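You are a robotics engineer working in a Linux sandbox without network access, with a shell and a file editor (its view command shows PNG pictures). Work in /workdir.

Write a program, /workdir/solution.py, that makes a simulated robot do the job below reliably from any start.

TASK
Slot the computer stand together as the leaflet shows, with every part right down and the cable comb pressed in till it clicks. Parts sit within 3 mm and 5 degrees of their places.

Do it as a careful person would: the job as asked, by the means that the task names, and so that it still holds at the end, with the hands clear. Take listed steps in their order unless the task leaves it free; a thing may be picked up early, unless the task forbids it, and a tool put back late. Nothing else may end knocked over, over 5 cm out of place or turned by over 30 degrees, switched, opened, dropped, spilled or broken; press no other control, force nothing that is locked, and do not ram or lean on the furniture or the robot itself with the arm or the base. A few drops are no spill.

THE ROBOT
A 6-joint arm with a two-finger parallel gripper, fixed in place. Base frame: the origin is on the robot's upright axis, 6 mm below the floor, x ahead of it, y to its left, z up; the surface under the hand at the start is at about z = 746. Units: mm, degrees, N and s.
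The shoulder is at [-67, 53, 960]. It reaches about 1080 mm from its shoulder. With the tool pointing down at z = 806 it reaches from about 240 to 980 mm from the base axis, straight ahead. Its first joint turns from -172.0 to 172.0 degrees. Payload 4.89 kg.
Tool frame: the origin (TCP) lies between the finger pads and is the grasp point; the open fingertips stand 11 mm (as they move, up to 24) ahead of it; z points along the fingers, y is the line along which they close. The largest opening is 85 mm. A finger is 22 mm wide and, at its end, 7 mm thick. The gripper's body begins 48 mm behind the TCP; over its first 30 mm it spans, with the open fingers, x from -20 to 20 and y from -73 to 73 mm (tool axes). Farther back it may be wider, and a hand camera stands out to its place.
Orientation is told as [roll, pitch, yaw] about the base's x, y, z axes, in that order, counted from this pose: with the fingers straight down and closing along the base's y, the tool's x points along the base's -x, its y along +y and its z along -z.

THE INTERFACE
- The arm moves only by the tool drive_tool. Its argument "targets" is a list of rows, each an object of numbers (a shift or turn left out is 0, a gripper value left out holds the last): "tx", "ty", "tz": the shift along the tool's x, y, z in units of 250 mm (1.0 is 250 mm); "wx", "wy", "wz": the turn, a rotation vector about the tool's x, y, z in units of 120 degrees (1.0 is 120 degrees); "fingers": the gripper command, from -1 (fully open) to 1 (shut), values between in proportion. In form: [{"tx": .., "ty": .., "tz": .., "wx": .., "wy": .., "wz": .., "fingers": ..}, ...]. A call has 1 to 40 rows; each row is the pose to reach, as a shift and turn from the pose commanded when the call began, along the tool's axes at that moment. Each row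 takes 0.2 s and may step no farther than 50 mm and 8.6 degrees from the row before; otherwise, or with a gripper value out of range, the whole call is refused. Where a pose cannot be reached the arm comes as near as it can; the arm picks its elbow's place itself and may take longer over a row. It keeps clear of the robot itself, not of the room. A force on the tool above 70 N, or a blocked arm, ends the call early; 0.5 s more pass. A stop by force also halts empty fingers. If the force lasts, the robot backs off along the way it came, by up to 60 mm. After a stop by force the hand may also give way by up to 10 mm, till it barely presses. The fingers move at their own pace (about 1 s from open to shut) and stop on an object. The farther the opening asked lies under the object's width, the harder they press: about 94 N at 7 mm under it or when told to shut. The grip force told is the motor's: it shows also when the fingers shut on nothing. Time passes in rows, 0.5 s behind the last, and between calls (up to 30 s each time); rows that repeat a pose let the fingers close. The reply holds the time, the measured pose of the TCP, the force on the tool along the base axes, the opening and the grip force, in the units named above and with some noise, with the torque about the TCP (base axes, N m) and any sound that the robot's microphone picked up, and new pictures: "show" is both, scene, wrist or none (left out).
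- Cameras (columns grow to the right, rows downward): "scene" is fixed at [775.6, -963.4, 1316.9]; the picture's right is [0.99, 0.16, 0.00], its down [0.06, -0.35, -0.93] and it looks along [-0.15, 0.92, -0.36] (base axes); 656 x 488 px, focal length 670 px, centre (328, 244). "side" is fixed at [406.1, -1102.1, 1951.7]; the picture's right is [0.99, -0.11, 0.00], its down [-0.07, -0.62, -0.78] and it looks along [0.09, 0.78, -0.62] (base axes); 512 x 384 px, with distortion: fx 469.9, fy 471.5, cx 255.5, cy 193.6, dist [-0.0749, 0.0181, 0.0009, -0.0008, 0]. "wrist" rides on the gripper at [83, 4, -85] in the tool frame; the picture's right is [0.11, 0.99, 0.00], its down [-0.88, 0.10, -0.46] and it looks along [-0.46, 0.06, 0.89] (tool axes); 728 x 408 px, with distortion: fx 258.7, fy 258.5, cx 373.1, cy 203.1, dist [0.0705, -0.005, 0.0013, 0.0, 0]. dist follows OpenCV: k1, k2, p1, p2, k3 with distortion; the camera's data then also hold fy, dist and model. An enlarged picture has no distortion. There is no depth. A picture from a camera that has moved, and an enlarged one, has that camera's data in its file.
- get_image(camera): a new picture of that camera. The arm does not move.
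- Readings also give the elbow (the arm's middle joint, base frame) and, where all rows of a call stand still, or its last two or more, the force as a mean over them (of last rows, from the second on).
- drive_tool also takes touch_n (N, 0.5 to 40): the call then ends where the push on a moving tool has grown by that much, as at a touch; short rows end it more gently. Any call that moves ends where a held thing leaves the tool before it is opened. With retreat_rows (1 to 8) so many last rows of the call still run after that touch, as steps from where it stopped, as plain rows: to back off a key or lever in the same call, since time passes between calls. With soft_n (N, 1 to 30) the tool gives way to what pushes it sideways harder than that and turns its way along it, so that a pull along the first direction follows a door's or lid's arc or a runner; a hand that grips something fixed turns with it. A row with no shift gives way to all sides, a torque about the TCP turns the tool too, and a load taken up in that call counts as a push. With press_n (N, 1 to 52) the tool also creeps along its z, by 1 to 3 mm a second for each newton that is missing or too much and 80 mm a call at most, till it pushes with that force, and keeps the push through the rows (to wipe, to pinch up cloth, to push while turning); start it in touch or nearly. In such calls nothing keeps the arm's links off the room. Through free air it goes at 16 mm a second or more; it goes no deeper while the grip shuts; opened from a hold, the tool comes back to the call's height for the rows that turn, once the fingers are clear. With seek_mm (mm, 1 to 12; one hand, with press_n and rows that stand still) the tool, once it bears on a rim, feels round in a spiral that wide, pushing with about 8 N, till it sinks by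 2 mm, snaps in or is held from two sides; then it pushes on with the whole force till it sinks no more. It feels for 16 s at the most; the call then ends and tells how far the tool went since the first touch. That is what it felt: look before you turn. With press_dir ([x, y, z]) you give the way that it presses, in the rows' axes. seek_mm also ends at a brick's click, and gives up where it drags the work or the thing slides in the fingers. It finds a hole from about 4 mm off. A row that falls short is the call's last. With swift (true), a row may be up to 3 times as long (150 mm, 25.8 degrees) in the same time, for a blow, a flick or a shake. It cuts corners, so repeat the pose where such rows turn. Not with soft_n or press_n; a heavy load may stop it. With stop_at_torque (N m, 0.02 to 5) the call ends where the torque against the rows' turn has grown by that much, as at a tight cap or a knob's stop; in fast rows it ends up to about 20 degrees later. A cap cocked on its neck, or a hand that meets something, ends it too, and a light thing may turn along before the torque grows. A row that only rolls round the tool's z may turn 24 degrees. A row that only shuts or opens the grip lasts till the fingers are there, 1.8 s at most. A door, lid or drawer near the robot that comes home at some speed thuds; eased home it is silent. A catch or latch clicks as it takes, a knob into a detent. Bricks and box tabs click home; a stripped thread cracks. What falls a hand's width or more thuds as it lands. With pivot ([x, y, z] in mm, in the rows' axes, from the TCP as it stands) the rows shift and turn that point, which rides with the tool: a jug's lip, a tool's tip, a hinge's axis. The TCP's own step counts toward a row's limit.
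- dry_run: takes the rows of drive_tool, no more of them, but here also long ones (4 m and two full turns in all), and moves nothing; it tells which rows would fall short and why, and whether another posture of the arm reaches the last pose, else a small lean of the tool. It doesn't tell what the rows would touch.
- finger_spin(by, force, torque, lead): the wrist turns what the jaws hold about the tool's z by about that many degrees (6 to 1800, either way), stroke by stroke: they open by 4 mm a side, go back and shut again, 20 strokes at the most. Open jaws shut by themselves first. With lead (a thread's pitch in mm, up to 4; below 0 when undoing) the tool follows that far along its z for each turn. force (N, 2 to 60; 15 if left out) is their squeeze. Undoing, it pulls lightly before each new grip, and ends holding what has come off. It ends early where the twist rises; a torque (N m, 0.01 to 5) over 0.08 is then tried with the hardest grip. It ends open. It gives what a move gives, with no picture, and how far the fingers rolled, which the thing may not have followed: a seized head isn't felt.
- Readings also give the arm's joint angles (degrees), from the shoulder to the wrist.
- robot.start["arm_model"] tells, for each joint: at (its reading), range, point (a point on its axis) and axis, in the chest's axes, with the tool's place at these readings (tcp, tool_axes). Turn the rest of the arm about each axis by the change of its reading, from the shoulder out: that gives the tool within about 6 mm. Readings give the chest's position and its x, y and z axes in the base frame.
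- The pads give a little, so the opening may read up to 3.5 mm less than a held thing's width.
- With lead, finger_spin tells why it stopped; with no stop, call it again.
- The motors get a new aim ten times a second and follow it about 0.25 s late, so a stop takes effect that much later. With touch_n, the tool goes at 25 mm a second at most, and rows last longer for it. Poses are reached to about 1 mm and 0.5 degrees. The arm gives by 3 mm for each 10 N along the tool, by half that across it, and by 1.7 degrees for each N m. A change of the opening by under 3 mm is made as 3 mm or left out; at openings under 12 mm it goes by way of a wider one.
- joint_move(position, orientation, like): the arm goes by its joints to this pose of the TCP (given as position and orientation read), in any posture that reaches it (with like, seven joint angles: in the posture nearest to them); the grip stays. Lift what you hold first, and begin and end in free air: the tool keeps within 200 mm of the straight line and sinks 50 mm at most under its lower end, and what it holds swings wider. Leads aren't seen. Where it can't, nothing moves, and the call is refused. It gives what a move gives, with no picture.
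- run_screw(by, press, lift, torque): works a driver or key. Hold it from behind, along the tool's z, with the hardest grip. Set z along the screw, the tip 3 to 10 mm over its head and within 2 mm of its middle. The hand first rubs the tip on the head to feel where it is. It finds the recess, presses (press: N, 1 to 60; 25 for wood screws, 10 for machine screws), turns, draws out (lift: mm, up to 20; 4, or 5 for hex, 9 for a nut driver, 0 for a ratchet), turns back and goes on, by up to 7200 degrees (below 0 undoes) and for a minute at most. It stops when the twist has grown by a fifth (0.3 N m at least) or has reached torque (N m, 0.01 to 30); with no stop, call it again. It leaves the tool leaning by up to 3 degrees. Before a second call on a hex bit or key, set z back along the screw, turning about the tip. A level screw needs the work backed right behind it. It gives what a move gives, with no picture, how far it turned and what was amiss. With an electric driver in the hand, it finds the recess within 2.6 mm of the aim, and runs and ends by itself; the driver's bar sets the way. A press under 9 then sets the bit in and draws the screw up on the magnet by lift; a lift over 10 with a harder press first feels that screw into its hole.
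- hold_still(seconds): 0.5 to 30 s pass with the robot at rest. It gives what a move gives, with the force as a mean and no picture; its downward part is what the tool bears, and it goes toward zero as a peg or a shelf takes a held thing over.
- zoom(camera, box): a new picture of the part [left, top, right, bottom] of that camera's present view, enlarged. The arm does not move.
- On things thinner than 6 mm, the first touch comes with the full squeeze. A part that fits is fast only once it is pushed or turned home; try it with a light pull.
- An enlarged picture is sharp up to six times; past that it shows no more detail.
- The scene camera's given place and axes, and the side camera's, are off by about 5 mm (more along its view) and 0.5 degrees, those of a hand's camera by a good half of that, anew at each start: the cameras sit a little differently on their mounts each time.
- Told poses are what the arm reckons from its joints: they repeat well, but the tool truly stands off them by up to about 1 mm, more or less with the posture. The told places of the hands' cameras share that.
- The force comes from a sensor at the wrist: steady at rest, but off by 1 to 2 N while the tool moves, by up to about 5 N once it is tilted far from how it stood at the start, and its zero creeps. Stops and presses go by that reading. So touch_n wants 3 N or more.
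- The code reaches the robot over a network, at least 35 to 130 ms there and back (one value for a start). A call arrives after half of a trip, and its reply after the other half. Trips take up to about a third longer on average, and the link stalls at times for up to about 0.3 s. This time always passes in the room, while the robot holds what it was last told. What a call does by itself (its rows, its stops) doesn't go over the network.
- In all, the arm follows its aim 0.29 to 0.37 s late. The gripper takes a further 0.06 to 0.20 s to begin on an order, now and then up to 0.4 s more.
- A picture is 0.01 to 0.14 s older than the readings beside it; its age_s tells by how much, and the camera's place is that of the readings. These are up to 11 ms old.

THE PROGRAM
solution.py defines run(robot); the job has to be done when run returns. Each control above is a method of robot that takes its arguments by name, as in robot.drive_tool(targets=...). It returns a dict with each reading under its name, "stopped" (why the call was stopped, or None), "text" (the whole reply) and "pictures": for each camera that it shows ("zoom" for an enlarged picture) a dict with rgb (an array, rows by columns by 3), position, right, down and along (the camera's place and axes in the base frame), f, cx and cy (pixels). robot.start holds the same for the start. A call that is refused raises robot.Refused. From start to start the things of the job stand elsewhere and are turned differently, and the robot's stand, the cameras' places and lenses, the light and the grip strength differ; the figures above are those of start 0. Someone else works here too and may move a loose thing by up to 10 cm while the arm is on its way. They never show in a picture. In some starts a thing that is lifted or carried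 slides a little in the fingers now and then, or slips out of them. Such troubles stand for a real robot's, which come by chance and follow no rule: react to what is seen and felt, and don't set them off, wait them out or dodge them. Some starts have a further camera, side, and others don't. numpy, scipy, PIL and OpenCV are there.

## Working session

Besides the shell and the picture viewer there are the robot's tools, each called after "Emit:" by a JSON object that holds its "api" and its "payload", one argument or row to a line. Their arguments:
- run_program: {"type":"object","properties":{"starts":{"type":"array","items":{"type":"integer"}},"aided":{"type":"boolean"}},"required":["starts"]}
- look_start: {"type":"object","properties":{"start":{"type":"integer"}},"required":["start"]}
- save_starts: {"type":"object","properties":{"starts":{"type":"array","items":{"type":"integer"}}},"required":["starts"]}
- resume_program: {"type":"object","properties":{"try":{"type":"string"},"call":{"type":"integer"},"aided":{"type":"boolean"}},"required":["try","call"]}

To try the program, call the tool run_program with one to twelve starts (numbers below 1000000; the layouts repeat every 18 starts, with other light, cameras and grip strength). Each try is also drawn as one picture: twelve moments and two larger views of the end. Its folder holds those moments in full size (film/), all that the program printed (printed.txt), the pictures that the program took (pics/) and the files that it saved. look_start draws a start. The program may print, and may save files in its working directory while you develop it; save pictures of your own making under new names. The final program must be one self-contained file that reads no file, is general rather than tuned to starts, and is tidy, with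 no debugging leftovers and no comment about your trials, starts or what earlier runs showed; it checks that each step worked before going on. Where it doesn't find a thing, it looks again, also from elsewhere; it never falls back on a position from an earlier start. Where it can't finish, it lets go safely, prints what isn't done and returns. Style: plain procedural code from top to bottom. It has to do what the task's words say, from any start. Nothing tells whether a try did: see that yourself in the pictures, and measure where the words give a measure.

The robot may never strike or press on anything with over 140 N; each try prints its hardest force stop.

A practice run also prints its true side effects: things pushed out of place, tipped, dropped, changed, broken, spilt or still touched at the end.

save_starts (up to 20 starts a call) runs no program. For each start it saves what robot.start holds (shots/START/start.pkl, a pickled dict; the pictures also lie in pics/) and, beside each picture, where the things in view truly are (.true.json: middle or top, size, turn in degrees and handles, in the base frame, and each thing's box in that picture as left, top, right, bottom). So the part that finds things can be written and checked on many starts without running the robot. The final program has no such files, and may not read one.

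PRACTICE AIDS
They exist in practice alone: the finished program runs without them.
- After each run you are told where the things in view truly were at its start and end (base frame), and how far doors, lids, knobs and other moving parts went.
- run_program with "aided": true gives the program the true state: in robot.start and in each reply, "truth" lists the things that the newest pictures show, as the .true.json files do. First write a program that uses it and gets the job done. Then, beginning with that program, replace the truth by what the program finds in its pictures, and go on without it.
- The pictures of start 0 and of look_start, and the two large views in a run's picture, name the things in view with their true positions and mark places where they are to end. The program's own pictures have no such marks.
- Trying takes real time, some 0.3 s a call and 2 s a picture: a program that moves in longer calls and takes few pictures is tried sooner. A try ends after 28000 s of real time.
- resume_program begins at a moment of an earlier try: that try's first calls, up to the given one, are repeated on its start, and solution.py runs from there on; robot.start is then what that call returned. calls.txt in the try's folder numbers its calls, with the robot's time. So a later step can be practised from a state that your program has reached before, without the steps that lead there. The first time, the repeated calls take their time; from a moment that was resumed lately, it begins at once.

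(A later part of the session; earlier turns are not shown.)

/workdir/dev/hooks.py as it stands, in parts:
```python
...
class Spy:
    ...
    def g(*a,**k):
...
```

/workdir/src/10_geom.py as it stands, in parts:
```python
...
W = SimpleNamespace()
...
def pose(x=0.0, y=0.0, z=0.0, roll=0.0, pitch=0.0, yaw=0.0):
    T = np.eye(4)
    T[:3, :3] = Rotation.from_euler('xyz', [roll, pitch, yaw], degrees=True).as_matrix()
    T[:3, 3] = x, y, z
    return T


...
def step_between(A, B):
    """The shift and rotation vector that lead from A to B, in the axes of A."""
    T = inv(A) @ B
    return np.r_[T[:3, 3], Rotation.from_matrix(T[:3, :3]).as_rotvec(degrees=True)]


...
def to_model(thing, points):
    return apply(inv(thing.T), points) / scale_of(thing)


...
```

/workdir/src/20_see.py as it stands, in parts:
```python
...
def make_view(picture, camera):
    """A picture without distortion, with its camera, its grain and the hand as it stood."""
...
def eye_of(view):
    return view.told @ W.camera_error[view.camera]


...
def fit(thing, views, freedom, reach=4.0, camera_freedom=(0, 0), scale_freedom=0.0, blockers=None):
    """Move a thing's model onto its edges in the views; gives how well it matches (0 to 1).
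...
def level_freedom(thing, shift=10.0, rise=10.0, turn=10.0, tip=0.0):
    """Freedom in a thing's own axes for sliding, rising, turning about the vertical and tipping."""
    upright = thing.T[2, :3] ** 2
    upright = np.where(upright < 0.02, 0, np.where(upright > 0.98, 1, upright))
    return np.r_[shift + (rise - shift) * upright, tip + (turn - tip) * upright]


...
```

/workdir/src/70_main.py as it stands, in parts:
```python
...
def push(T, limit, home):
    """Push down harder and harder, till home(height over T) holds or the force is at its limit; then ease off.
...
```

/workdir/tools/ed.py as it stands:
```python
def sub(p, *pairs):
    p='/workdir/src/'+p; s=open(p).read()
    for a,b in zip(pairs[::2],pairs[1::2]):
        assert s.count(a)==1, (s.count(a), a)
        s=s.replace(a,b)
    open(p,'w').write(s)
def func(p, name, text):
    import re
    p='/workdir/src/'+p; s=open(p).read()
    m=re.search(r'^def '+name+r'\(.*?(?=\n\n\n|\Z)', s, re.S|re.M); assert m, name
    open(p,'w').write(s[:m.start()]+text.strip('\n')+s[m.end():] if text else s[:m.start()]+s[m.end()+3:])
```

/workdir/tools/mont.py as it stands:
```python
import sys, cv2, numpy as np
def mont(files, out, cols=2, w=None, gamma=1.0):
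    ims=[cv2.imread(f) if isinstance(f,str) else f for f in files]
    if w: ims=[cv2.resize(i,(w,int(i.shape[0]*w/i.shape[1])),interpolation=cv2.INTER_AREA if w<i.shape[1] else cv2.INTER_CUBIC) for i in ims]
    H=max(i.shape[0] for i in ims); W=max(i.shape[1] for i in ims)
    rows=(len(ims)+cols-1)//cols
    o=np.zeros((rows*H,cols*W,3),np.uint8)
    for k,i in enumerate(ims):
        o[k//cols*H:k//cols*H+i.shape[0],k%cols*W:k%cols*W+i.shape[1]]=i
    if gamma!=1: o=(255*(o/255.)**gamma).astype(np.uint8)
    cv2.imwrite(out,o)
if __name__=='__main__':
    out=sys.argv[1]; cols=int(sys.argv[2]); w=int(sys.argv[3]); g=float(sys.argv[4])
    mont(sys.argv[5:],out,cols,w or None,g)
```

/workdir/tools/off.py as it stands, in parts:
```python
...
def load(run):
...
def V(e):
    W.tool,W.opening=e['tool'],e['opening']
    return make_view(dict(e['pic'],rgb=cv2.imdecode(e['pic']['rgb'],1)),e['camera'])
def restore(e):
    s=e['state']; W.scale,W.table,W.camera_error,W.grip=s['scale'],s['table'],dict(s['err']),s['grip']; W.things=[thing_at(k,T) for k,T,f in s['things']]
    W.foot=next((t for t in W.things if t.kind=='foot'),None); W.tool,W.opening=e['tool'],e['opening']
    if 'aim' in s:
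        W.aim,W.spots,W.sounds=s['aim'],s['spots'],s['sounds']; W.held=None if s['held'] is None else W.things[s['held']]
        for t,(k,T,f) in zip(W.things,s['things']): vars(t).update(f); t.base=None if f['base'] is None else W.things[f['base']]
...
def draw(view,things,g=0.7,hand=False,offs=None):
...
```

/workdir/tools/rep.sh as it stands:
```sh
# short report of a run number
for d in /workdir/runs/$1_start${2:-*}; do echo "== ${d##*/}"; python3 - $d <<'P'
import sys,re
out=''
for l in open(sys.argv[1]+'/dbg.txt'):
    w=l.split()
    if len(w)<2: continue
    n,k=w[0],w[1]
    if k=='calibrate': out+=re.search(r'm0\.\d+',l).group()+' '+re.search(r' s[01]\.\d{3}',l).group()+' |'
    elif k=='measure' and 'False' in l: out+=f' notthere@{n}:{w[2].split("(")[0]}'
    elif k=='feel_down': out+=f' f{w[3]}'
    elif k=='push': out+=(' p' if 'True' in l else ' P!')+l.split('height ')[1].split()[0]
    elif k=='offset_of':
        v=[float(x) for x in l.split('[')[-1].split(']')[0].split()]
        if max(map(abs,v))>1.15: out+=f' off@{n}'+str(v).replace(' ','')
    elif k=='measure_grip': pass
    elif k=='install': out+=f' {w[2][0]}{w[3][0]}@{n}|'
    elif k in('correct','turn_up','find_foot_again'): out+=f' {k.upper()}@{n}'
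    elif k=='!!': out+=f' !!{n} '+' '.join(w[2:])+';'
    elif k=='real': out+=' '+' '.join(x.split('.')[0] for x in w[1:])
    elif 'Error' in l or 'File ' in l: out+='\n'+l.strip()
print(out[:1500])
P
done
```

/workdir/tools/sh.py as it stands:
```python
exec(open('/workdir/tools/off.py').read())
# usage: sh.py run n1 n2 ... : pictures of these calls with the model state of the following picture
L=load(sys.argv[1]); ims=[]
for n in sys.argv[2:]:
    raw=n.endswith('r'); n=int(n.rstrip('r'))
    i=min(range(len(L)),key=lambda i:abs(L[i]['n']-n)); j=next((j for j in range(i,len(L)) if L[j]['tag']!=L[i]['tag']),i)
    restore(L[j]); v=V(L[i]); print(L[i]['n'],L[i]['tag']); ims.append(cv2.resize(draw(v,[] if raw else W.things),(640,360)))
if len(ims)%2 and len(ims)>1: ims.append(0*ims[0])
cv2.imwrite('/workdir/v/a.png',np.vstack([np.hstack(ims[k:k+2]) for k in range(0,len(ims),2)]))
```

Emit:
{"api": "run_program", "payload": {
  "starts": [14,1,11,9,17,2,6,12],
  "aided": true
}}

```text
start 14: the program ran to its end; ended at 768 s after 518 calls; force stops 0; side effects: none; picture: runs/021_start14/film.png
truly, at the start (base frame, mm): stand foot middle [470.0, 475.0, 750.0], turned -36.0 degrees; side cheek middle [100.0, 623.0, 809.0], turned -36.0 degrees; side cheek middle [143.0, 591.0, 809.0], turned -36.0 degrees; slotted rail middle [692.0, 229.0, 762.0], turned -134.0 degrees; plain rail middle [755.0, 180.0, 762.0], turned -122.0 degrees; slotted rail middle [654.0, 262.0, 762.0], turned -128.0 degrees; front stop middle [237.0, 384.0, 763.0], turned 164.0 degrees; front stop middle [239.0, 522.0, 769.0], turned 144.0 degrees; rest pad middle [273.0, 683.0, 753.0], turned -145.0 degrees; rest pad middle [187.0, 560.0, 759.0], turned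 144.0 degrees; cable comb middle [541.0, 586.0, 751.0], turned 143.0 degrees; cheek rack middle [174.0, 569.0, 750.0], turned -36.0 degrees
truly, at the end (base frame, mm): stand foot middle [470.0, 475.0, 750.0], turned -36.0 degrees; side cheek middle [388.0, 535.0, 810.0], turned -36.0 degrees; side cheek middle [552.0, 415.0, 810.0], turned -36.0 degrees; slotted rail middle [513.0, 534.0, 856.0], turned 144.0 degrees; plain rail middle [470.0, 475.0, 831.0], turned 144.0 degrees; slotted rail middle [427.0, 416.0, 806.0], turned -36.0 degrees; front stop middle [475.0, 382.0, 830.0], turned 144.0 degrees; front stop middle [379.0, 451.0, 830.0], turned -36.0 degrees; rest pad middle [561.0, 500.0, 870.0], turned 144.0 degrees; rest pad middle [465.0, 569.0, 870.0], turned -36.0 degrees; cable comb middle [448.0, 444.0, 763.0], turned 144.0 degrees; computer stand leaflet middle [659.0, 670.0, 874.0], turned -41.0 degrees; cheek rack middle [174.0, 569.0, 750.0], turned -36.0 degrees
The stand is together.

start 1: the program ran to its end; ended at 416 s after 281 calls; force stops 0; side effects: none; picture: runs/021_start1/film.png
truly, at the start (base frame, mm): stand foot middle [603.0, 426.0, 739.0], turned -73.0 degrees; side cheek middle [380.0, 729.0, 794.0], turned -68.0 degrees; side cheek middle [399.0, 683.0, 794.0], turned -68.0 degrees; slotted rail middle [794.0, 148.0, 750.0], turned -152.0 degrees; plain rail middle [754.0, 208.0, 750.0], turned -157.0 degrees; slotted rail middle [758.0, 261.0, 750.0], turned 18.0 degrees; front stop middle [408.0, 401.0, 751.0], turned -12.0 degrees; front stop middle [440.0, 581.0, 757.0], turned 112.0 degrees; rest pad middle [577.0, 803.0, 742.0], turned -123.0 degrees; rest pad middle [418.0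, 637.0, 748.0], turned 112.0 degrees; cable comb middle [609.0, 595.0, 741.0], turned -99.0 degrees; cheek rack middle [412.0, 651.0, 739.0], turned -68.0 degrees
truly, at the end (base frame, mm): stand foot middle [603.0, 426.0, 739.0], turned -73.0 degrees; side cheek middle [349.0, 789.0, 745.0], turned 112.0 degrees; side cheek middle [630.0, 335.0, 796.0], turned -73.0 degrees; slotted rail middle [794.0, 148.0, 750.0], turned -152.0 degrees; plain rail middle [754.0, 208.0, 750.0], turned -157.0 degrees; slotted rail middle [758.0, 261.0, 750.0], turned 18.0 degrees; front stop middle [408.0, 401.0, 751.0], turned -12.0 degrees; front stop middle [440.0, 581.0, 757.0], turned 112.0 degrees; rest pad middle [577.0, 803.0, 742.0], turned -123.0 degrees; rest pad middle [418.0, 637.0, 748.0], turned 112.0 degrees; cable comb middle [569.0, 416.0, 751.0], turned -73.0 degrees; cheek rack middle [412.0, 651.0, 739.0], turned -68.0 degrees
Stopped at the left cheek: there is no way to take hold of it.
Not done: left cheek, middle rail, front rail, rear rail, right stop, left stop, right pad, left pad

start 11: the program ran to its end; ended at 891 s after 685 calls; force stops 0; side effects: none; picture: runs/021_start11/film.png
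truly, at the start (base frame, mm): stand foot middle [746.0, 286.0, 745.0], turned 34.0 degrees; side cheek middle [483.0, 622.0, 799.0], turned -54.0 degrees; side cheek middle [512.0, 582.0, 799.0], turned -54.0 degrees; slotted rail middle [929.0, 14.0, 757.0], turned -133.0 degrees; plain rail middle [861.0, 47.0, 757.0], turned -135.0 degrees; slotted rail middle [815.0, 112.0, 757.0], turned -137.0 degrees; front stop middle [474.0, 376.0, 756.0], turned -125.0 degrees; front stop middle [576.0, 495.0, 762.0], turned 126.0 degrees; rest pad middle [771.0, 706.0, 748.0], turned -158.0 degrees; rest pad middle [541.0, 542.0, 753.0], turned 126.0 degrees; cable comb middle [705.0, 507.0, 747.0], turned 66.0 degrees; rail board middle [870.0, 58.0, 741.0], turned -43.0 degrees
truly, at the end (base frame, mm): stand foot middle [746.0, 285.0, 745.0], turned 34.0 degrees; side cheek middle [826.0, 339.0, 800.0], turned 34.0 degrees; side cheek middle [670.0, 235.0, 800.0], turned 34.0 degrees; slotted rail middle [712.0, 343.0, 842.0], turned -146.0 degrees; plain rail middle [748.0, 287.0, 820.0], turned -146.0 degrees; slotted rail middle [785.0, 231.0, 797.0], turned -146.0 degrees; front stop middle [740.0, 201.0, 819.0], turned -146.0 degrees; front stop middle [830.0, 261.0, 819.0], turned -146.0 degrees; rest pad middle [757.0, 373.0, 855.0], turned -146.0 degrees; rest pad middle [667.0, 313.0, 855.0], turned 34.0 degrees; cable comb middle [766.0, 257.0, 756.0], turned 34.0 degrees; cheek rack middle [532.0, 555.0, 745.0], turned -54.0 degrees
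The stand is together.

start 9: the program ran to its end; ended at 804 s after 612 calls; force stops 0; side effects: none; picture: runs/021_start9/film.png
truly, at the start (base frame, mm): stand foot middle [643.0, 499.0, 753.0], turned -19.0 degrees; side cheek middle [334.0, 714.0, 809.0], turned -25.0 degrees; side cheek middle [380.0, 693.0, 809.0], turned -25.0 degrees; slotted rail middle [875.0, 342.0, 764.0], turned 60.0 degrees; plain rail middle [933.0, 309.0, 764.0], turned -116.0 degrees; slotted rail middle [817.0, 381.0, 764.0], turned -115.0 degrees; front stop middle [215.0, 750.0, 764.0], turned 110.0 degrees; front stop middle [481.0, 646.0, 770.0], turned 157.0 degrees; rest pad middle [604.0, 336.0, 755.0], turned -30.0 degrees; rest pad middle [426.0, 672.0, 761.0], turned 155.0 degrees; cable comb middle [527.0, 470.0, 771.0], turned -7.0 degrees; cheek rack middle [412.0, 678.0, 752.0], turned -25.0 degrees; door lever middle [-202.0, 700.0, 1025.0], turned to -0.0 degrees (shut 0.0, open 40.0)
truly, at the end (base frame, mm): stand foot middle [643.0, 500.0, 753.0], turned -19.0 degrees; side cheek middle [552.0, 532.0, 810.0], turned -19.0 degrees; side cheek middle [734.0, 468.0, 810.0], turned -19.0 degrees; slotted rail middle [620.0, 435.0, 806.0], turned -19.0 degrees; plain rail middle [644.0, 500.0, 829.0], turned 161.0 degrees; slotted rail middle [666.0, 565.0, 853.0], turned 160.0 degrees; front stop middle [567.0, 454.0, 828.0], turned -19.0 degrees; front stop middle [672.0, 417.0, 828.0], turned 160.0 degrees; rest pad middle [614.0, 583.0, 866.0], turned -19.0 degrees; rest pad middle [719.0, 546.0, 866.0], turned 161.0 degrees; cable comb middle [631.0, 466.0, 764.0], turned -19.0 degrees; cheek rack middle [412.0, 678.0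, 752.0], turned -25.0 degrees
truly, parts that move: door lever turns from 0 (shut) to 40 (open) degrees: -0 at the start, -0 to -0 on the way, -0 at the end
The stand is together.

start 17: the program ran to its end; ended at 727 s after 513 calls; force stops 0; side effects: none; picture: runs/021_start17/film.png
truly, at the start (base frame, mm): stand foot middle [572.0, 509.0, 756.0], turned 73.0 degrees; side cheek middle [338.0, 805.0, 808.0], turned -39.0 degrees; side cheek middle [375.0, 776.0, 808.0], turned -39.0 degrees; slotted rail middle [741.0, 249.0, 767.0], turned 37.0 degrees; plain rail middle [687.0, 326.0, 767.0], turned -149.0 degrees; slotted rail middle [777.0, 212.0, 767.0], turned -146.0 degrees; front stop middle [538.0, 684.0, 766.0], turned -149.0 degrees; front stop middle [455.0, 710.0, 772.0], turned 141.0 degrees; rest pad middle [316.0, 562.0, 758.0], turned 166.0 degrees; rest pad middle [411.0, 746.0, 764.0], turned 141.0 degrees; cable comb middle [517.0, 575.0, 773.0], turned 38.0 degrees; door lever middle [-245.0, 797.0, 1028.0], turned to -0.0 degrees (shut 0.0, open 40.0)
truly, at the end (base frame, mm): stand foot middle [571.0, 507.0, 756.0], turned 72.0 degrees; side cheek middle [599.0, 592.0, 808.0], turned 72.0 degrees; side cheek middle [544.0, 422.0, 808.0], turned 72.0 degrees; slotted rail middle [632.0, 487.0, 805.0], turned 72.0 degrees; plain rail middle [571.0, 507.0, 827.0], turned -108.0 degrees; slotted rail middle [510.0, 527.0, 848.0], turned -108.0 degrees; front stop middle [648.0, 536.0, 826.0], turned -108.0 degrees; front stop middle [616.0, 437.0, 826.0], turned -108.0 degrees; rest pad middle [495.0, 478.0, 861.0], turned -108.0 degrees; rest pad middle [527.0, 576.0, 861.0], turned 72.0 degrees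; cable comb middle [602.0, 496.0, 767.0], turned 72.0 degrees; cheek rack middle [400.0, 754.0, 755.0], turned -40.0 degrees
truly, parts that move: door lever turns from 0 (shut) to 40 (open) degrees: -0 at the start, -0 to -0 on the way, -0 at the end
The stand is together.

start 2: the program ran to its end; ended at 598 s after 434 calls; force stops 0; side effects: none; picture: runs/021_start2/film.png
truly, at the start (base frame, mm): stand foot middle [592.0, 427.0, 753.0], turned 138.0 degrees; side cheek middle [277.0, 668.0, 805.0], turned -43.0 degrees; side cheek middle [311.0, 636.0, 805.0], turned -43.0 degrees; slotted rail middle [790.0, 156.0, 764.0], turned -134.0 degrees; plain rail middle [686.0, 247.0, 764.0], turned 46.0 degrees; slotted rail middle [725.0, 206.0, 764.0], turned -143.0 degrees; front stop middle [418.0, 330.0, 764.0], turned 106.0 degrees; front stop middle [387.0, 566.0, 770.0], turned 137.0 degrees; rest pad middle [141.0, 647.0, 756.0], turned -146.0 degrees; rest pad middle [346.0, 604.0, 761.0], turned 137.0 degrees; cable comb middle [403.0, 419.0, 755.0], turned 98.0 degrees; cheek rack middle [335.0, 613.0, 753.0], turned -43.0 degrees
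truly, at the end (base frame, mm): stand foot middle [593.0, 428.0, 753.0], turned 138.0 degrees; side cheek middle [659.0, 368.0, 806.0], turned 138.0 degrees; side cheek middle [527.0, 488.0, 806.0], turned 138.0 degrees; slotted rail middle [636.0, 475.0, 803.0], turned 138.0 degrees; plain rail middle [593.0, 428.0, 824.0], turned -42.0 degrees; slotted rail middle [550.0, 381.0, 846.0], turned 138.0 degrees; front stop middle [598.0, 510.0, 823.0], turned -42.0 degrees; front stop middle [674.0, 440.0, 823.0], turned -42.0 degrees; rest pad middle [512.0, 415.0, 858.0], turned 138.0 degrees; rest pad middle [588.0, 346.0, 858.0], turned -42.0 degrees; cable comb middle [615.0, 452.0, 764.0], turned -42.0 degrees; computer stand leaflet middle [735.0, 635.0, 878.0], turned -40.0 degrees; rail board middle [732.0, 213.0, 749.0], turned -41.0 degrees; cheek rack middle [335.0, 613.0, 753.0], turned -43.0 degrees
The stand is together.

start 6: the program ran to its end; ended at 1130 s after 754 calls; force stops 0; side effects: none; picture: runs/021_start6/film.png
truly, at the start (base frame, mm): stand foot middle [460.0, 680.0, 757.0], turned 66.0 degrees; side cheek middle [150.0, 891.0, 813.0], turned -45.0 degrees; side cheek middle [185.0, 855.0, 813.0], turned -45.0 degrees; slotted rail middle [676.0, 535.0, 769.0], turned -110.0 degrees; plain rail middle [730.0, 506.0, 769.0], turned -109.0 degrees; slotted rail middle [596.0, 543.0, 769.0], turned 86.0 degrees; front stop middle [81.0, 699.0, 769.0], turned -87.0 degrees; front stop middle [263.0, 776.0, 775.0], turned 135.0 degrees; rest pad middle [164.0, 654.0, 760.0], turned -16.0 degrees; rest pad middle [220.0, 819.0, 766.0], turned 135.0 degrees; cable comb middle [279.0, 612.0, 759.0], turned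 44.0 degrees
truly, at the end (base frame, mm): stand foot middle [522.0, 628.0, 757.0], turned 57.0 degrees; side cheek middle [470.0, 549.0, 814.0], turned 57.0 degrees; side cheek middle [574.0, 708.0, 814.0], turned 57.0 degrees; slotted rail middle [465.0, 666.0, 857.0], turned 57.0 degrees; plain rail middle [522.0, 629.0, 833.0], turned -123.0 degrees; slotted rail middle [579.0, 591.0, 810.0], turned 57.0 degrees; front stop middle [609.0, 637.0, 832.0], turned -123.0 degrees; front stop middle [549.0, 545.0, 832.0], turned 57.0 degrees; rest pad middle [434.0, 620.0, 870.0], turned 57.0 degrees; rest pad middle [279.0, 612.0, 760.0], turned 60.0 degrees; cable comb middle [552.0, 609.0, 769.0], turned 57.0 degrees; cheek rack middle [210.0, 830.0, 757.0], turned -46.0 degrees
Stopped at the left pad: the arm was stopped on its way.
Not done: left pad
The hand could not withdraw: the arm was stopped on its way.

start 12: the program ran to its end; ended at 669 s after 493 calls; force stops 0; side effects: none; picture: runs/021_start12/film.png
truly, at the start (base frame, mm): stand foot middle [579.0, 300.0, 754.0], turned 35.0 degrees; side cheek middle [333.0, 598.0, 808.0], turned -23.0 degrees; side cheek middle [378.0, 578.0, 808.0], turned -23.0 degrees; slotted rail middle [821.0, 62.0, 765.0], turned -151.0 degrees; plain rail middle [790.0, 100.0, 765.0], turned 26.0 degrees; slotted rail middle [741.0, 174.0, 765.0], turned 24.0 degrees; front stop middle [264.0, 413.0, 765.0], turned -115.0 degrees; front stop middle [479.0, 536.0, 771.0], turned 157.0 degrees; rest pad middle [373.0, 311.0, 756.0], turned 85.0 degrees; rest pad middle [424.0, 559.0, 762.0], turned 157.0 degrees; cable comb middle [513.0, 645.0, 771.0], turned 85.0 degrees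; cheek rack middle [410.0, 565.0, 753.0], turned -23.0 degrees
truly, at the end (base frame, mm): stand foot middle [580.0, 301.0, 754.0], turned 35.0 degrees; side cheek middle [503.0, 247.0, 809.0], turned 35.0 degrees; side cheek middle [657.0, 355.0, 809.0], turned 35.0 degrees; slotted rail middle [619.0, 246.0, 806.0], turned -145.0 degrees; plain rail middle [580.0, 301.0, 830.0], turned 35.0 degrees; slotted rail middle [541.0, 356.0, 852.0], turned 35.0 degrees; front stop middle [663.0, 277.0, 827.0], turned -145.0 degrees; front stop middle [575.0, 214.0, 827.0], turned -145.0 degrees; rest pad middle [497.0, 325.0, 865.0], turned 35.0 degrees; rest pad middle [586.0, 387.0, 864.0], turned -145.0 degrees; cable comb middle [600.0, 272.0, 765.0], turned 35.0 degrees; cheek rack middle [410.0, 565.0, 753.0], turned -23.0 degrees; computer stand leaflet middle [812.0, 552.0, 878.0], turned -38.0 degrees
The stand is together.
```

```bash
cd /workdir; sh tools/rep.sh 021
```

```text
== 021_start1
m0.90  s0.996 | !!57 measure_seat Setback it slipped out of the fingers; !!79 measure_seat Setback it slipped out of the fingers; f0.4 p-0.5 off@118[0.7,0.4,-2.0,0.0,0.0,0.4] cc@118| f7.1 p-0.2 rc@157| !!172 measure_seat Setback it slipped out of the fingers; !!187 turn_up Setback there is no way to take hold of it; !!196 turn_up Setback there is no way to take hold of it; !!205 turn_up Setback there is no way to take hold of it; !!214 turn_up Setback there is no way to take hold of it; !!223 turn_up Setback there is no way to take hold of it; !!232 turn_up Setback there is no way to take hold of it; !!241 turn_up Setback there is no way to take hold of it; !!250 turn_up Setback there is no way to take hold of it; !!259 turn_up Setback there is no way to take hold of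 it; !!268 turn_up Setback there is no way to take hold of it; !!277 turn_up Setback there is no way to take hold of it; !!280 install GiveUp there is no way to take hold of it; real 353 robot 244 cpu 56 pics 117 clock 415
== 021_start11
m0.90  s0.984 | f0.1 p-1.1 cc@74| f-0.3 p-0.3 rc@111| f-0.2 p-0.4 lc@148| f0.4 p0.2 off@186[-2.1,-0.1,2.5,-0.0,0.4,0.2] P!2.8 P!2.8 P!2.5 P!2.4 P!2.9 CORRECT@224 off@231[2.9,0.1,0.9,0.0,0.1,0.1] p0.9 CORRECT@243 off@250[1.4,0.1,0.3,0.0,0.1,0.2] mr@250| f4.2 p1.0 off@289[1.8,-0.4,0.8,0.0,-0.0,-0.0] P!1.5 p1.3 CORRECT@310 fr@317| f12.4 p-0.0 off@360[-3.0,0.2,1.2,0.0,-0.2,0.2] p0.7 CORRECT@372 off@379[-2.4,0.0,0.4,-0.0,0.1,0.1] p0.1 CORRECT@391 off@398[-2.4,-0.1,1.3,0.0,-0.3,-0.0] P!1.6 P!1.4 P!1.5 P!1.5 p1.4 CORRECT@436 off@443[-2.4,-0.2,1.2,-0.0,-0.2,-0.0] rr@443| f0.2 p0.1 rs@473| f-0.7 p-0.7 ls@503| f-1.2 p-1.2 rp@533| f-0.1 p-0.1 lp@564| off@571[1.1,0.2,3.4,0.0,-1.2,0.2] p0.7 CORRECT@586 off@593[2.6,-0.3,1.4,-0.0,-0.3,0.1] p0.4 CORRECT@606 off@613[1.8,0.1,0.5,0.0,-0.1,0.1] mr@613| fr@620| off@627[-2.1,-0.1,0.7,0.0,0.0,0.1] p0.3 CORRECT@639 off@646[-2.6,0.2,-0.0,0.0,0.0,0.1] p-0.2 CORRECT@658 off@665[-2.7,0.1,-0.1,0.0,-0.0,0.1] p-0.7 CORRECT@677 off@684[-2.5,0.1,0.2,-0.0,-0.0,0.2] rr@684| real 985 robot 872 cpu 60 pics 232 clock 891
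== 021_start12
m0.94  s0.988 | f0.1 p-1.2 cc@77| f1.3 p0.7 rc@114| f0.6 p-0.0 lc@149| f10.7 p0.2 mr@189| f11.5 P!6.4 p-0.0 fr@237| notthere@243:rail f6.8 p0.1 rr@289| f0.3 p-0.4 rs@319| f-0.4 p-0.6 ls@349| f0.1 p-0.1 rp@379| f0.0 p-0.1 lp@409| off@416[-1.4,0.3,3.9,0.0,-1.1,0.1] p1.2 CORRECT@430 off@437[-0.5,-0.2,2.8,-0.0,-1.5,0.1] p1.2 CORRECT@450 mr@457| off@464[0.1,0.7,2.4,0.0,-1.2,-0.0] p-0.3 CORRECT@478 fr@485| rr@492| real 688 robot 570 cpu 61 pics 199 clock 669
== 021_start14
m0.86  s1.071 | TURN_UP@64 TURN_UP@90 f1.2 p0.2 off@127[-0.4,0.2,-1.7,-0.0,0.0,0.2] cc@127| f-0.4 p-0.8 rc@163| f0.2 p-0.3 lc@200| f2.6 p-0.5 mr@239| f-1.3 p-1.6 fr@277| f-0.2 p-0.5 rr@315| f0.1 p0.0 off@345[-0.5,0.8,-2.1,0.0,-0.0,0.2] rs@345| f0.3 p0.2 off@377[1.2,0.3,-0.3,-0.0,-0.0,0.1] ls@377| f1.1 p1.0 rp@409| notthere@413:pad notthere@423:pad f3.6 p-0.8 lp@477| off@484[3.3,-0.1,0.2,-0.0,0.2,-0.0] p0.5 CORRECT@497 mr@504| fr@511| rr@517| real 716 robot 593 cpu 67 pics 210 clock 767
== 021_start17
m0.93  s0.936 | f0.1 p-1.0 off@74[-0.7,0.1,-1.4,-0.0,-0.0,-0.8] cc@74| f0.3 p0.2 rc@112| f0.3 p0.2 lc@149| f0.9 p-0.8 off@187[-1.7,0.1,-0.1,0.1,-0.2,-0.1] p-0.0 CORRECT@199 off@206[-2.0,-0.1,-0.7,0.0,-0.4,-0.1] p0.3 CORRECT@218 off@225[-1.4,0.1,-0.3,0.0,-0.3,-0.2] mr@225| !!234 pick Setback it has moved; notthere@243:rail f0.2 p0.2 fr@281| f0.0 p0.0 rr@326| f-0.6 p-0.7 rs@357| f7.2 f-0.9 p-2.5 off@392[-0.1,-0.1,0.4,-0.0,0.0,-2.1] ls@392| f-1.0 p-1.0 rp@423| f0.4 p0.4 lp@453| off@460[-1.2,0.0,-0.3,-0.0,-0.2,0.1] mr@460| off@467[-1.8,-0.1,-1.2,0.1,-0.3,0.0] p-1.1 CORRECT@479 off@486[-1.5,0.0,-1.0,-0.0,-0.4,0.1] p-0.9 CORRECT@498 fr@505| rr@512| real 727 robot 608 cpu 63 pics 208 clock 726
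== 021_start2
m0.94  s0.939 | f0.9 p-0.3 cc@75| f2.2 p0.3 off@112[-0.1,0.3,1.2,-0.3,0.0,-0.0] rc@112| f3.1 p0.2 lc@154| f-0.8 p-1.0 mr@193| f0.8 p0.7 fr@233| f-0.5 p-1.4 off@270[1.6,0.2,-0.1,-0.0,0.1,0.4] p0.3 CORRECT@282 rr@289| f-0.2 p-0.3 rs@321| f-0.5 p-0.5 ls@352| f-0.5 p-0.5 off@384[-0.1,-0.6,-1.7,-0.0,-0.0,-0.7] rp@384| f-0.1 p-0.1 lp@414| mr@421| fr@427| rr@433| real 593 robot 497 cpu 51 pics 178 clock 597
== 021_start6
m0.90  s1.005 | f-0.2 P!-1.5 cc@75| !!89 measure_seat Setback it slipped out of the fingers; FIND_FOOT_AGAIN@125 !!133 feel_down Setback the arm was stopped on its way; FIND_FOOT_AGAIN@177 f0.5 p0.0 rc@201| notthere@206:cheek notthere@219:cheek notthere@224:cheek notthere@230:cheek notthere@257:cheek f0.4 p0.4 lc@330| notthere@336:rail notthere@342:rail notthere@348:rail notthere@361:rail f4.1 p-0.2 mr@433| f0.4 p0.3 fr@471| f0.3 p-0.3 off@511[-1.7,-0.1,0.1,0.0,0.2,0.1] p0.2 CORRECT@523 rr@530| f2.7 P!2.3 P!2.2 P!2.1 P!2.0 P!2.0 rs@589| f-1.1 p-1.4 off@621[-1.5,0.3,-0.5,0.0,-0.0,0.0] p0.4 CORRECT@633 ls@638| !!651 measure_seat Setback it slipped out of the fingers; f0.7 p0.6 rp@684| TURN_UP@708 !!710 fetch Setback the arm was stopped on its way; !!714 fetch Setback the arm was stopped on its way; !!718 fetch Setback the arm was stopped on its way; !!722 fetch Setback the arm was stopped on its way; !!726 fetch Setback the arm was stopped on its way; !!730 fetch Setback the arm was stopped on its way; !!734 fetch Setback the arm was stopped on its way; !!738 fetch Setback the arm was stopped on its way; !!742 fetch Setback the arm was stopped on its way; !!746 fetch Setback the arm was stopped on its way; !!750 fetch Setback the arm was stopped on its way; !!753 install GiveUp the arm was stopped on its way; !!754 withdraw Setback the arm was stopped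 on its way; real 1069 robot 898 cpu 110 pics 293 clock 1129
== 021_start9
m0.87  s1.014 | f0.6 p-0.6 off@74[0.6,0.3,-1.6,-0.0,-0.0,0.5] cc@74| f0.5 p0.1 off@111[-1.5,-0.1,1.7,-0.5,0.2,-0.3] p-2.3 CORRECT@124 rc@131| f0.0 p-1.1 lc@168| f0.4 p-1.3 mr@206| f0.5 p-3.1 fr@245| f1.1 p0.0 off@283[-2.8,0.5,-1.3,0.0,0.4,-0.0] p-10.3 CORRECT@298 off@305[-3.2,0.2,0.5,-0.0,0.2,0.2] p-2.6 CORRECT@319 off@326[-3.2,0.3,-1.4,-0.0,0.4,0.1] p-2.7 CORRECT@340 off@347[-3.3,0.2,0.5,-0.0,0.2,0.3] p-2.9 CORRECT@361 off@368[-0.5,0.1,-1.6,-0.0,0.5,0.1] rr@368| f-0.5 p-0.5 off@398[0.2,0.1,-0.5,-0.0,-0.0,2.0] rs@398| f0.0 p-0.3 off@430[0.0,0.1,-0.3,0.0,-0.0,1.4] ls@430| f1.9 p0.9 off@461[0.2,-0.5,2.0,-0.0,-0.0,-0.5] p1.2 CORRECT@474 off@479[-0.5,0.5,2.0,-0.0,-0.0,0.1] p0.7 CORRECT@492 off@497[-0.3,-0.6,2.1,-0.0,-0.0,-0.5] rp@497| f1.4 p1.1 lp@527| off@534[1.0,0.0,3.0,-0.2,1.7,-0.0] p-1.9 CORRECT@549 off@556[-3.4,1.1,2.7,0.0,0.3,0.1] p-0.3 CORRECT@569 off@576[-1.7,0.3,0.8,0.0,0.1,0.1] mr@576| off@583[1.6,-0.3,2.2,0.0,-0.2,0.1] p-2.5 CORRECT@597 off@604[-1.2,0.0,0.6,-0.0,-0.1,-0.0] fr@604| rr@611| real 867 robot 752 cpu 59 pics 225 clock 804
```

```bash
cd /workdir && cat > tools/mv.sh <<'E'
awk -v a=$2 -v b=$3 '$1>=a && $1<=b' /workdir/runs/$1/moves.txt | sed -E "s/ \{\}//; s/(F \[[^]]*\]) \[[^]]*\]/\1/; s/the force on the tool changed.*/touch/; s/, /,/g; s/\['|'\]//g; s/^([0-9]+) [0-9.]+/\1/" | cut -c1-${4:-230}
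E
sh tools/mv.sh 021_start6 62 68; sh tools/mv.sh 021_start6 87 89;  sh tools/mv.sh 021_start6 133 134; sh tools/mv.sh 021_start6 702 714; awk '$1>=89 && $1<=140 || $1>=688 && $1<=708' runs/021_start6/dbg.txt | tr -s ' ' | cut -c1-150
```

```text
62 feel_down 3 [491.4,666.9,802.5] [-0.2,0.0,65.9] F [0.1,0.2,0.4] w 18.1 59.8 j7 -18.5 []
63 feel_down 5 {'touch_n': 8} [491.8,667.6,791.9] [-0.2,0.1,65.9] F [-0.2,-0.2,0.4] w 18.1 59.7 j7 -18.4 []
64 push 2 [491.6,667.7,790.5] [-0.1,0.0,65.9] F [-2.1,-2.5,9.1] w 18.1 59.5 j7 -18.5 heard: snap
65 push 2 [491.6,667.6,790.5] [-0.1,-0.1,65.9] F [-3.1,-4.3,17.7] w 18.1 59.7 j7 -18.5 []
66 push 2 [491.6,667.6,790.5] [-0.1,-0.1,65.9] F [-2.7,-1.7,26.4] w 18.1 60.1 j7 -18.5 []
67 push 4 [491.6,667.7,790.6] [-0.1,0.0,65.9] F [-0.2,-0.5,3.1] w 18.1 60.2 j7 -18.5 heard: pop
68 let_go 1 [491.6,667.8,789.7] [-0.1,0.0,65.9] F [-0.1,0.0,0.2] w 34.0 0.2 j7 -18.5 heard: snap
87 close_on 1 [166.1,839.0,831.5] [-0.1,0.2,44.4] F [0.2,-0.6,-0.3] w 9.2 59.8 j7 29.3 []
88 pick 5 [166.2,839.3,847.8] [0.0,0.2,44.4] F [-0.2,-0.2,-0.8] w 9.2 59.3 j7 29.3 []
89 measure_seat 20 [520.9,758.7,869.5] [-0.2,0.2,155.7] F [-0.4,-0.2,-0.1] w 0.0 35.0 j7 -105.6 stopped in row 20: the held thing left the tool; the commanded pose is now the measured one
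133 feel_down 3 [561.6,703.4,865.2] [0.2,-5.6,147.8] F [-7.5,-10.8,30.0] w 9.2 59.6 j7 -103.8 []
134 install 20 {'touch_n': 4} [561.9,703.6,865.4] [0.5,-5.7,147.7] F [-3.9,-5.5,3.2] w 8.9 59.7 j7 -103.8 ["stopped in row 3: touch
702 set_down 17 [285.5,626.4,799.7] [0.2,55.0,60.2] F [-3.2,1.4,-2.1] w 20.0 59.5 j7 -0.7 []
703 set_down 20 {'touch_n': 4} [285.8,626.3,778.4] [0.2,55.1,60.2] F [-3.4,1.7,-0.9] w 20.0 59.4 j7 -0.7 ["stopped in row 18: touch
704 set_down 1 [285.8,626.3,778.4] [0.2,55.1,60.2] F [-3.2,1.3,-1.6] w 25.5 0.0 j7 -0.7 []
705 set_down 7 [295.6,644.2,792.6] [0.2,55.0,60.2] F [-3.5,1.1,-2.3] w 25.5 0.0 j7 -0.7 []
706 let_go 1 [295.5,644.1,792.3] [0.2,55.0,60.2] F [-3.4,1.5,-2.3] w 35.5 0.2 j7 -0.7 []
707 let_go 3 [295.6,644.2,807.8] [0.2,54.9,60.2] F [-2.7,1.8,-2.2] w 35.5 0.0 j7 -0.7 []
708 let_go 4 [294.8,641.7,837.2] [0.2,54.8,60.2] F [-2.8,1.7,-2.3] w 35.5 0.1 j7 -0.7 out of reach,approached as far as the arm can: row 3 (row 3: joint 3 at its end (1 is at the shoulder); short by 8.0 mm and 0.0 degrees)
709 fetch 20 [254.2,644.6,935.3] [0.4,8.2,-28.9] F [-0.1,-0.1,-0.4] w 85.1 0.1 j7 87.6 []
710 fetch 7 [247.5,647.0,952.4] [0.2,0.0,-44.4] F [-0.4,0.1,-0.4] w 85.1 0.2 j7 106.8 []
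711 let_go 1 [247.5,647.0,952.4] [0.2,0.0,-44.4] F [-0.2,0.1,-0.5] w 85.1 0.2 j7 106.8 []
712 let_go 2 [247.6,647.1,967.9] [0.2,0.1,-44.4] F [-0.4,-0.1,-0.5] w 85.1 0.0 j7 106.8 []
713 let_go 3 [247.3,646.9,1013.1] [0.2,0.1,-44.4] F [0.1,-0.3,-0.9] w 85.1 0.0 j7 106.8 []
714 fetch 4 [247.8,647.4,953.0] [0.2,0.0,-44.4] F [-0.5,-0.2,0.0] w 85.1 0.1 j7 106.8 []
89 lose cheek(498,769,851 l0 s0.76 m0.90 h0.00 e0.83 true-2-2-33)
89 !! measure_seat Setback it slipped out of the fingers
97 measure cheek(148,892,813 l0 s0.66 m0.85 h0.00 e0.80 true+2-1-0) -> True
97 plan cheek(148,892,813 l0 s0.66 m0.85 h0.00 e0.80 true+2-1-0) -> grasp at <6,0,70.0> w9 o25 goal lean 5
101 still_there cheek(149,892,813 l0 s0.66 m0.85 h0.00 e0.68 true+1-1-0) -> True
112 fit_foot -> False foot(459,682,757 l0 s0.00 m0.15 h0.09 e0.23 true+47-18-0)
125 fit_foot -> True foot(513,616,757 l0 s0.00 m0.58 h0.81 e0.52 true+1-2+0)
125 find_foot_again 3s
130 fit_foot -> True foot(516,620,757 l0 s0.00 m0.87 h0.80 e0.86 true+1-1+0)
132 measure_grip cheek(565,696,850 l0 s0.66 m0.85 h0.00 e0.68 true-1+0+2) [ 7.2 -0.3 68.7]
133 !! feel_down Setback the arm was stopped on its way
134 lose cheek(568,699,845 l1 s0.66 m0.85 h0.00 e0.68 true-1-0+2)
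690 list_missing pad -> [] 3s
694 measure pad(368,669,762 l50 s0.47 m0.89 true+1-1-1) -> True
694 plan pad(368,669,762 l50 s0.47 m0.89 true+1-1-1)
694 plan pad(368,669,762 l50 s0.47 m0.89 true+1-1-1) -> grasp at <15,0,18.7> w20 o36 goal lean 55
696 still_there pad(368,669,762 l50 s0.47 m0.92 true+1-1-1) -> True
708 lose pad(278,614,761 l0 s0.47 m0.92 true+1-2-1)
708 set_down <278,614,760.9>
708 turn_up pad(278,614,761 l0 s0.47 m0.92 true+1-2-1)
```

```bash
cd /workdir && python3 tools/sh.py runs/021_start6 114r 116r 127r 180r; python3 - <<'E'
exec(open('/workdir/tools/off.py').read())
L=load('runs/021_start6'); last=None
for e in L:
    t=[(t['name'][:7],t['centre'],t['yaw'],t['tilt']) for t in e['truth'] or [] if t['name']=='stand foot' or t['name']=='side cheek' and t['tilt']>10]
    if t and t!=last and 70<e['n']<215: print(e['n'],t)
    last=t or last
E
```

```text
115 install/insert/measure_seat/find_foot_again
115 install/insert/measure_seat/find_foot_again
127 install/insert/measure_seat
180 install/insert/measure_seat
109 [('stand f', [506.0, 664.0, 757.0], 54.0, 0), ('side ch', [571.0, 748.0, 819.0], 54.0, 12)]
115 [('stand f', [514.0, 614.0, 757.0], 58.0, 0), ('side ch', [559.0, 687.0, 819.0], 58.0, 11)]
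127 [('stand f', [517.0, 619.0, 757.0], 57.0, 0)]
140 [('stand f', [522.0, 628.0, 757.0], 57.0, 0), ('side ch', [542.0, 649.0, 781.0], 60.0, 79)]
196 [('stand f', [522.0, 628.0, 757.0], 57.0, 0), ('side ch', [542.0, 650.0, 781.0], 60.0, 79)]
```

View /workdir/v/a.png

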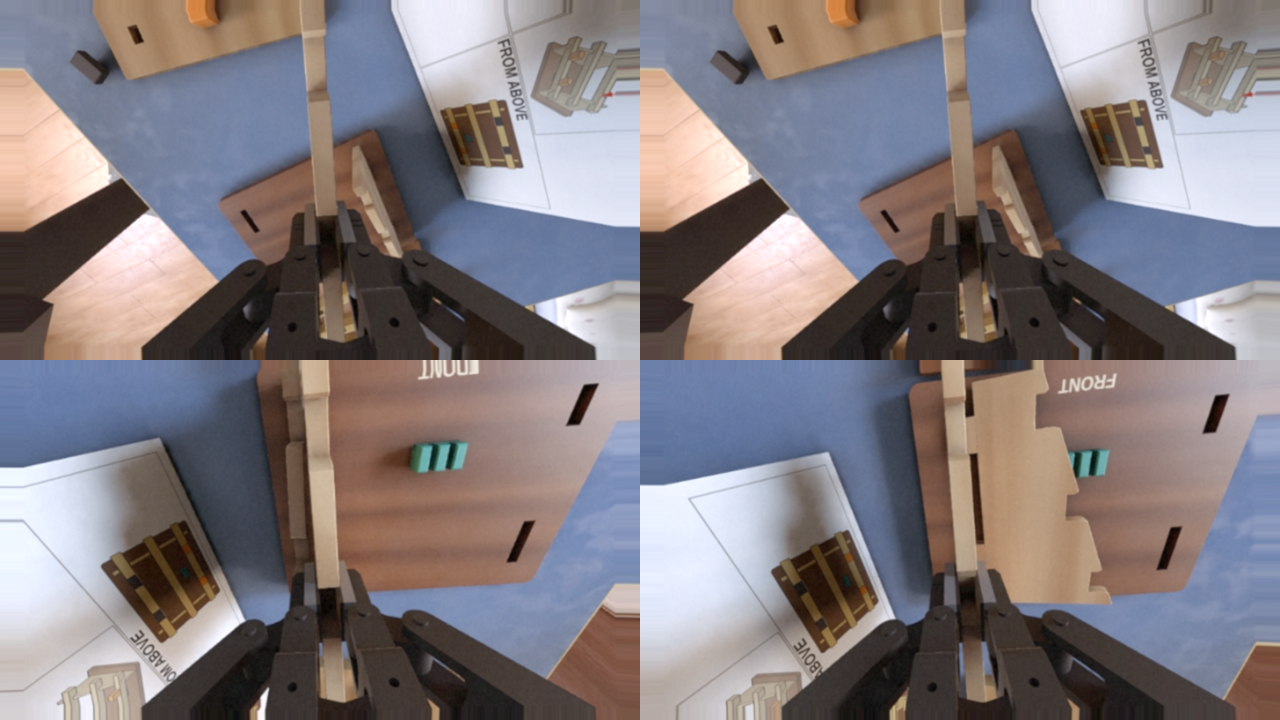

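```bash
cd /workdir
cat > tools/t_off.py <<'E'
exec(open('/workdir/tools/off.py').read())
L=load(sys.argv[1]); n=int(sys.argv[2]); g=[e for e in L if n-7<e['n']<=n and e['tag'].endswith('offset_of')]
restore(g[0]); vs=[V(e) for e in g]
part=[t for t in W.things if t.seat is not None][-1]; f0=W.foot.T; ims=[]
print('pushed at', step_between(part.base.T@part.seat,part.T), W.scale)
for grp in (vs[:2],vs[2:],vs):
    W.foot.T=f0; part.T=f0@part.seat
    fit(W.foot,grp,level_freedom(W.foot,rise=0.1),7); a=step_between(f0,W.foot.T); m=W.foot.match
    goal=W.foot.T@part.seat; part.T=goal; fit(part,grp,(3,3,6,0,3,3),4); b=step_between(goal,part.T),part.match
    part.T=goal; fit(part,grp,(3,3,0,0,0,3),4)
    print('eye',to_model(W.foot,eye_of(grp[0])[:3,3]).round(),'foot',a[[0,1,2,5]],round(m,2),'part',*b,step_between(goal,part.T)[[0,1,5]],round(part.match,2))
part.T=goal
cv2.imwrite('v/a.png',np.vstack([np.hstack([cv2.resize(draw(v,W.things),(600,336)) for v in vs[k:k+2]]) for k in (0,2)]))
E
python3 tools/t_off.py runs/021_start9 283; python3 tools/t_off.py runs/021_start17 187;python3 tools/t_off.py runs/021_start11 231; python3 tools/t_off.py runs/021_start11 186
```

```text
pushed at [-2.72  0.44  0.12 -0.2   0.1  -0.06] 1.0138830772279712
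eye [-17.  19. 312.] foot [ 0.43 -0.56  0.    0.  ] 0.0 part [-1.99  0.14  0.09 -0.   -0.05  0.1 ] 0.8407116353664024 [-1.95  0.12  0.09] 0.84
eye [-89.  69. 294.] foot [0.18 0.1  0.01 0.04] 0.94 part [-2.84  0.42 -0.46 -0.    0.12 -0.01] 0.9350415311408385 [-2.72  0.42 -0.01] 0.94
eye [-17.  19. 312.] foot [0.34 0.09 0.01 0.03] 0.93 part [-2.77  0.47 -1.31  0.    0.38 -0.02] 0.9085420367272758 [-2.34  0.47 -0.06] 0.9
pushed at [-0.64  0.22 -0.68  0.1   0.2   0.06] 0.9355919037019572
eye [-19.  55. 311.] foot [-0.34  1.23  0.03 -0.01] 0.95 part [-1.58  0.12 -0.03 -0.   -0.15 -0.01] 0.8631577599258909 [-1.35  0.11  0.02] 0.85
eye [-20. -52. 311.] foot [ 0.28  1.08  0.05 -0.1 ] 0.87 part [-0.3   0.4   1.54  0.    0.01  0.05] 0.8847710541008458 [-1.31  0.02  0.01] 0.89
eye [-20.  55. 311.] foot [0.15 1.16 0.03 0.02] 0.89 part [-1.54  0.06 -0.08 -0.   -0.29 -0.08] 0.8802360902811925 [-1.43  0.06 -0.06] 0.88
pushed at [-2.13 -0.07  2.52 -0.    0.36 -0.  ] 0.9839917050952767
eye [-21.  52. 305.] foot [ 0.41 -0.26  0.03  0.  ] 0.94 part [ 2.07 -0.05  0.23  0.   -0.77  0.33] 0.9453216006626006 [ 3.38 -0.1   0.19] 0.95
eye [-95.   1. 286.] foot [ 0.17 -0.2   0.02  0.04] 0.96 part [ 2.89  0.05  0.96 -0.    0.09  0.13] 0.9393885937100828 [2.75 0.03 0.13] 0.89
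eye [-21.  52. 305.] foot [ 0.22 -0.23  0.05  0.02] 0.97 part [2.87 0.07 0.93 0.   0.09 0.14] 0.9492132559152956 [ 3.53 -0.04  0.12] 0.92
pushed at [-0.02 -0.15  0.08  0.    0.1   0.15] 0.9839917059895094
eye [-18.  53. 303.] foot [ 0.11 -0.69  0.04 -0.05] 0.93 part [-0.09 -0.14  0.06  0.    0.04  0.25] 0.9650556210386184 [-0.1  -0.15  0.26] 0.97
eye [-93.   2. 284.] foot [-0.01 -0.15 -0.   -0.01] 0.97 part [-0.37 -0.05  0.59  0.    0.21  0.21] 0.9539761505868404 [-0.25 -0.05  0.22] 0.95
eye [-18.  52. 303.] foot [ 0.04 -0.2   0.01 -0.05] 0.85 part [-2.14 -0.07  2.47  0.    0.33  0.2 ] 0.921313656840109 [-0.25 -0.37  0.05] 0.79
```

View /workdir/v/a.png

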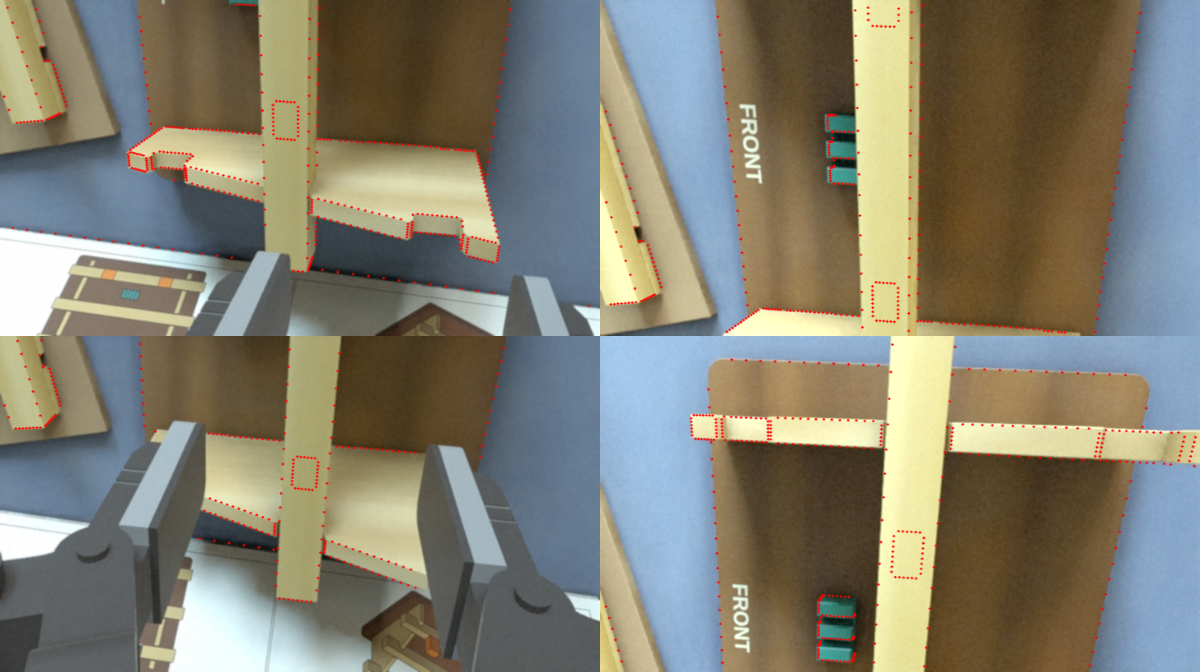

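```bash
cd /workdir && awk '$1>=172 && $1<=187' runs/021_start1/dbg.txt | tr -s ' ' | cut -c1-150; cat > tools/t_y.py <<'E'
exec(open('/workdir/tools/off.py').read())
L=load('runs/021_start1'); e=[e for e in L if e['n']>188][0]; restore(e)
print([t for t in e['truth'] if t['name']=='side cheek'])
part=[t for t in W.things if t.kind=='cheek' and t.seat is None][0]; print(part.T[:3], W.table)
v=make_view(W.robot.start['pictures']['scene'],'scene')
cv2.imwrite('v/a.png',np.hstack([cv2.resize(draw(V(x),W.things),(600,336)) for x in L if x['n'] in (175,176,183)][:2]))
E
python3 tools/t_y.py
```

```text
172 lose cheek(420,687,856 l0 s0.63 m0.81 h0.00 e0.63 true-71+102-111)
172 !! measure_seat Setback it slipped out of the fingers
181 list_missing cheek -> [] 3s
187 measure cheek(350,790,746 l97 s0.00 m0.82 h0.00 e0.72 true-1-1-1) -> True
187 plan cheek(350,790,746 l97 s0.00 m0.82 h0.00 e0.72 true-1-1-1)
187 plan cheek(350,790,746 l97 s0.00 m0.82 h0.00 e0.72 true-1-1-1)
187 !! turn_up Setback there is no way to take hold of it
[{'name': 'side cheek', 'centre': [349.0, 789.0, 745.0], 'size': [9.0, 184.0, 117.0], 'yaw': 112.0, 'tilt': 99, 'foot_top_z': [731.0, 760.0]}, {'name': 'side cheek', 'centre': [630.0, 335.0, 796.0], 'size': [9.0, 184.0, 117.0], 'yaw': -73.0, 'tilt': 0, 'foot_top_z': [737.0, 854.0]}]
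[[  0.9    0.04  -0.44 371.  ]
 [  0.44  -0.12   0.89 747.55]
 [ -0.02  -0.99  -0.13 752.31]] 730.9126246166112
```

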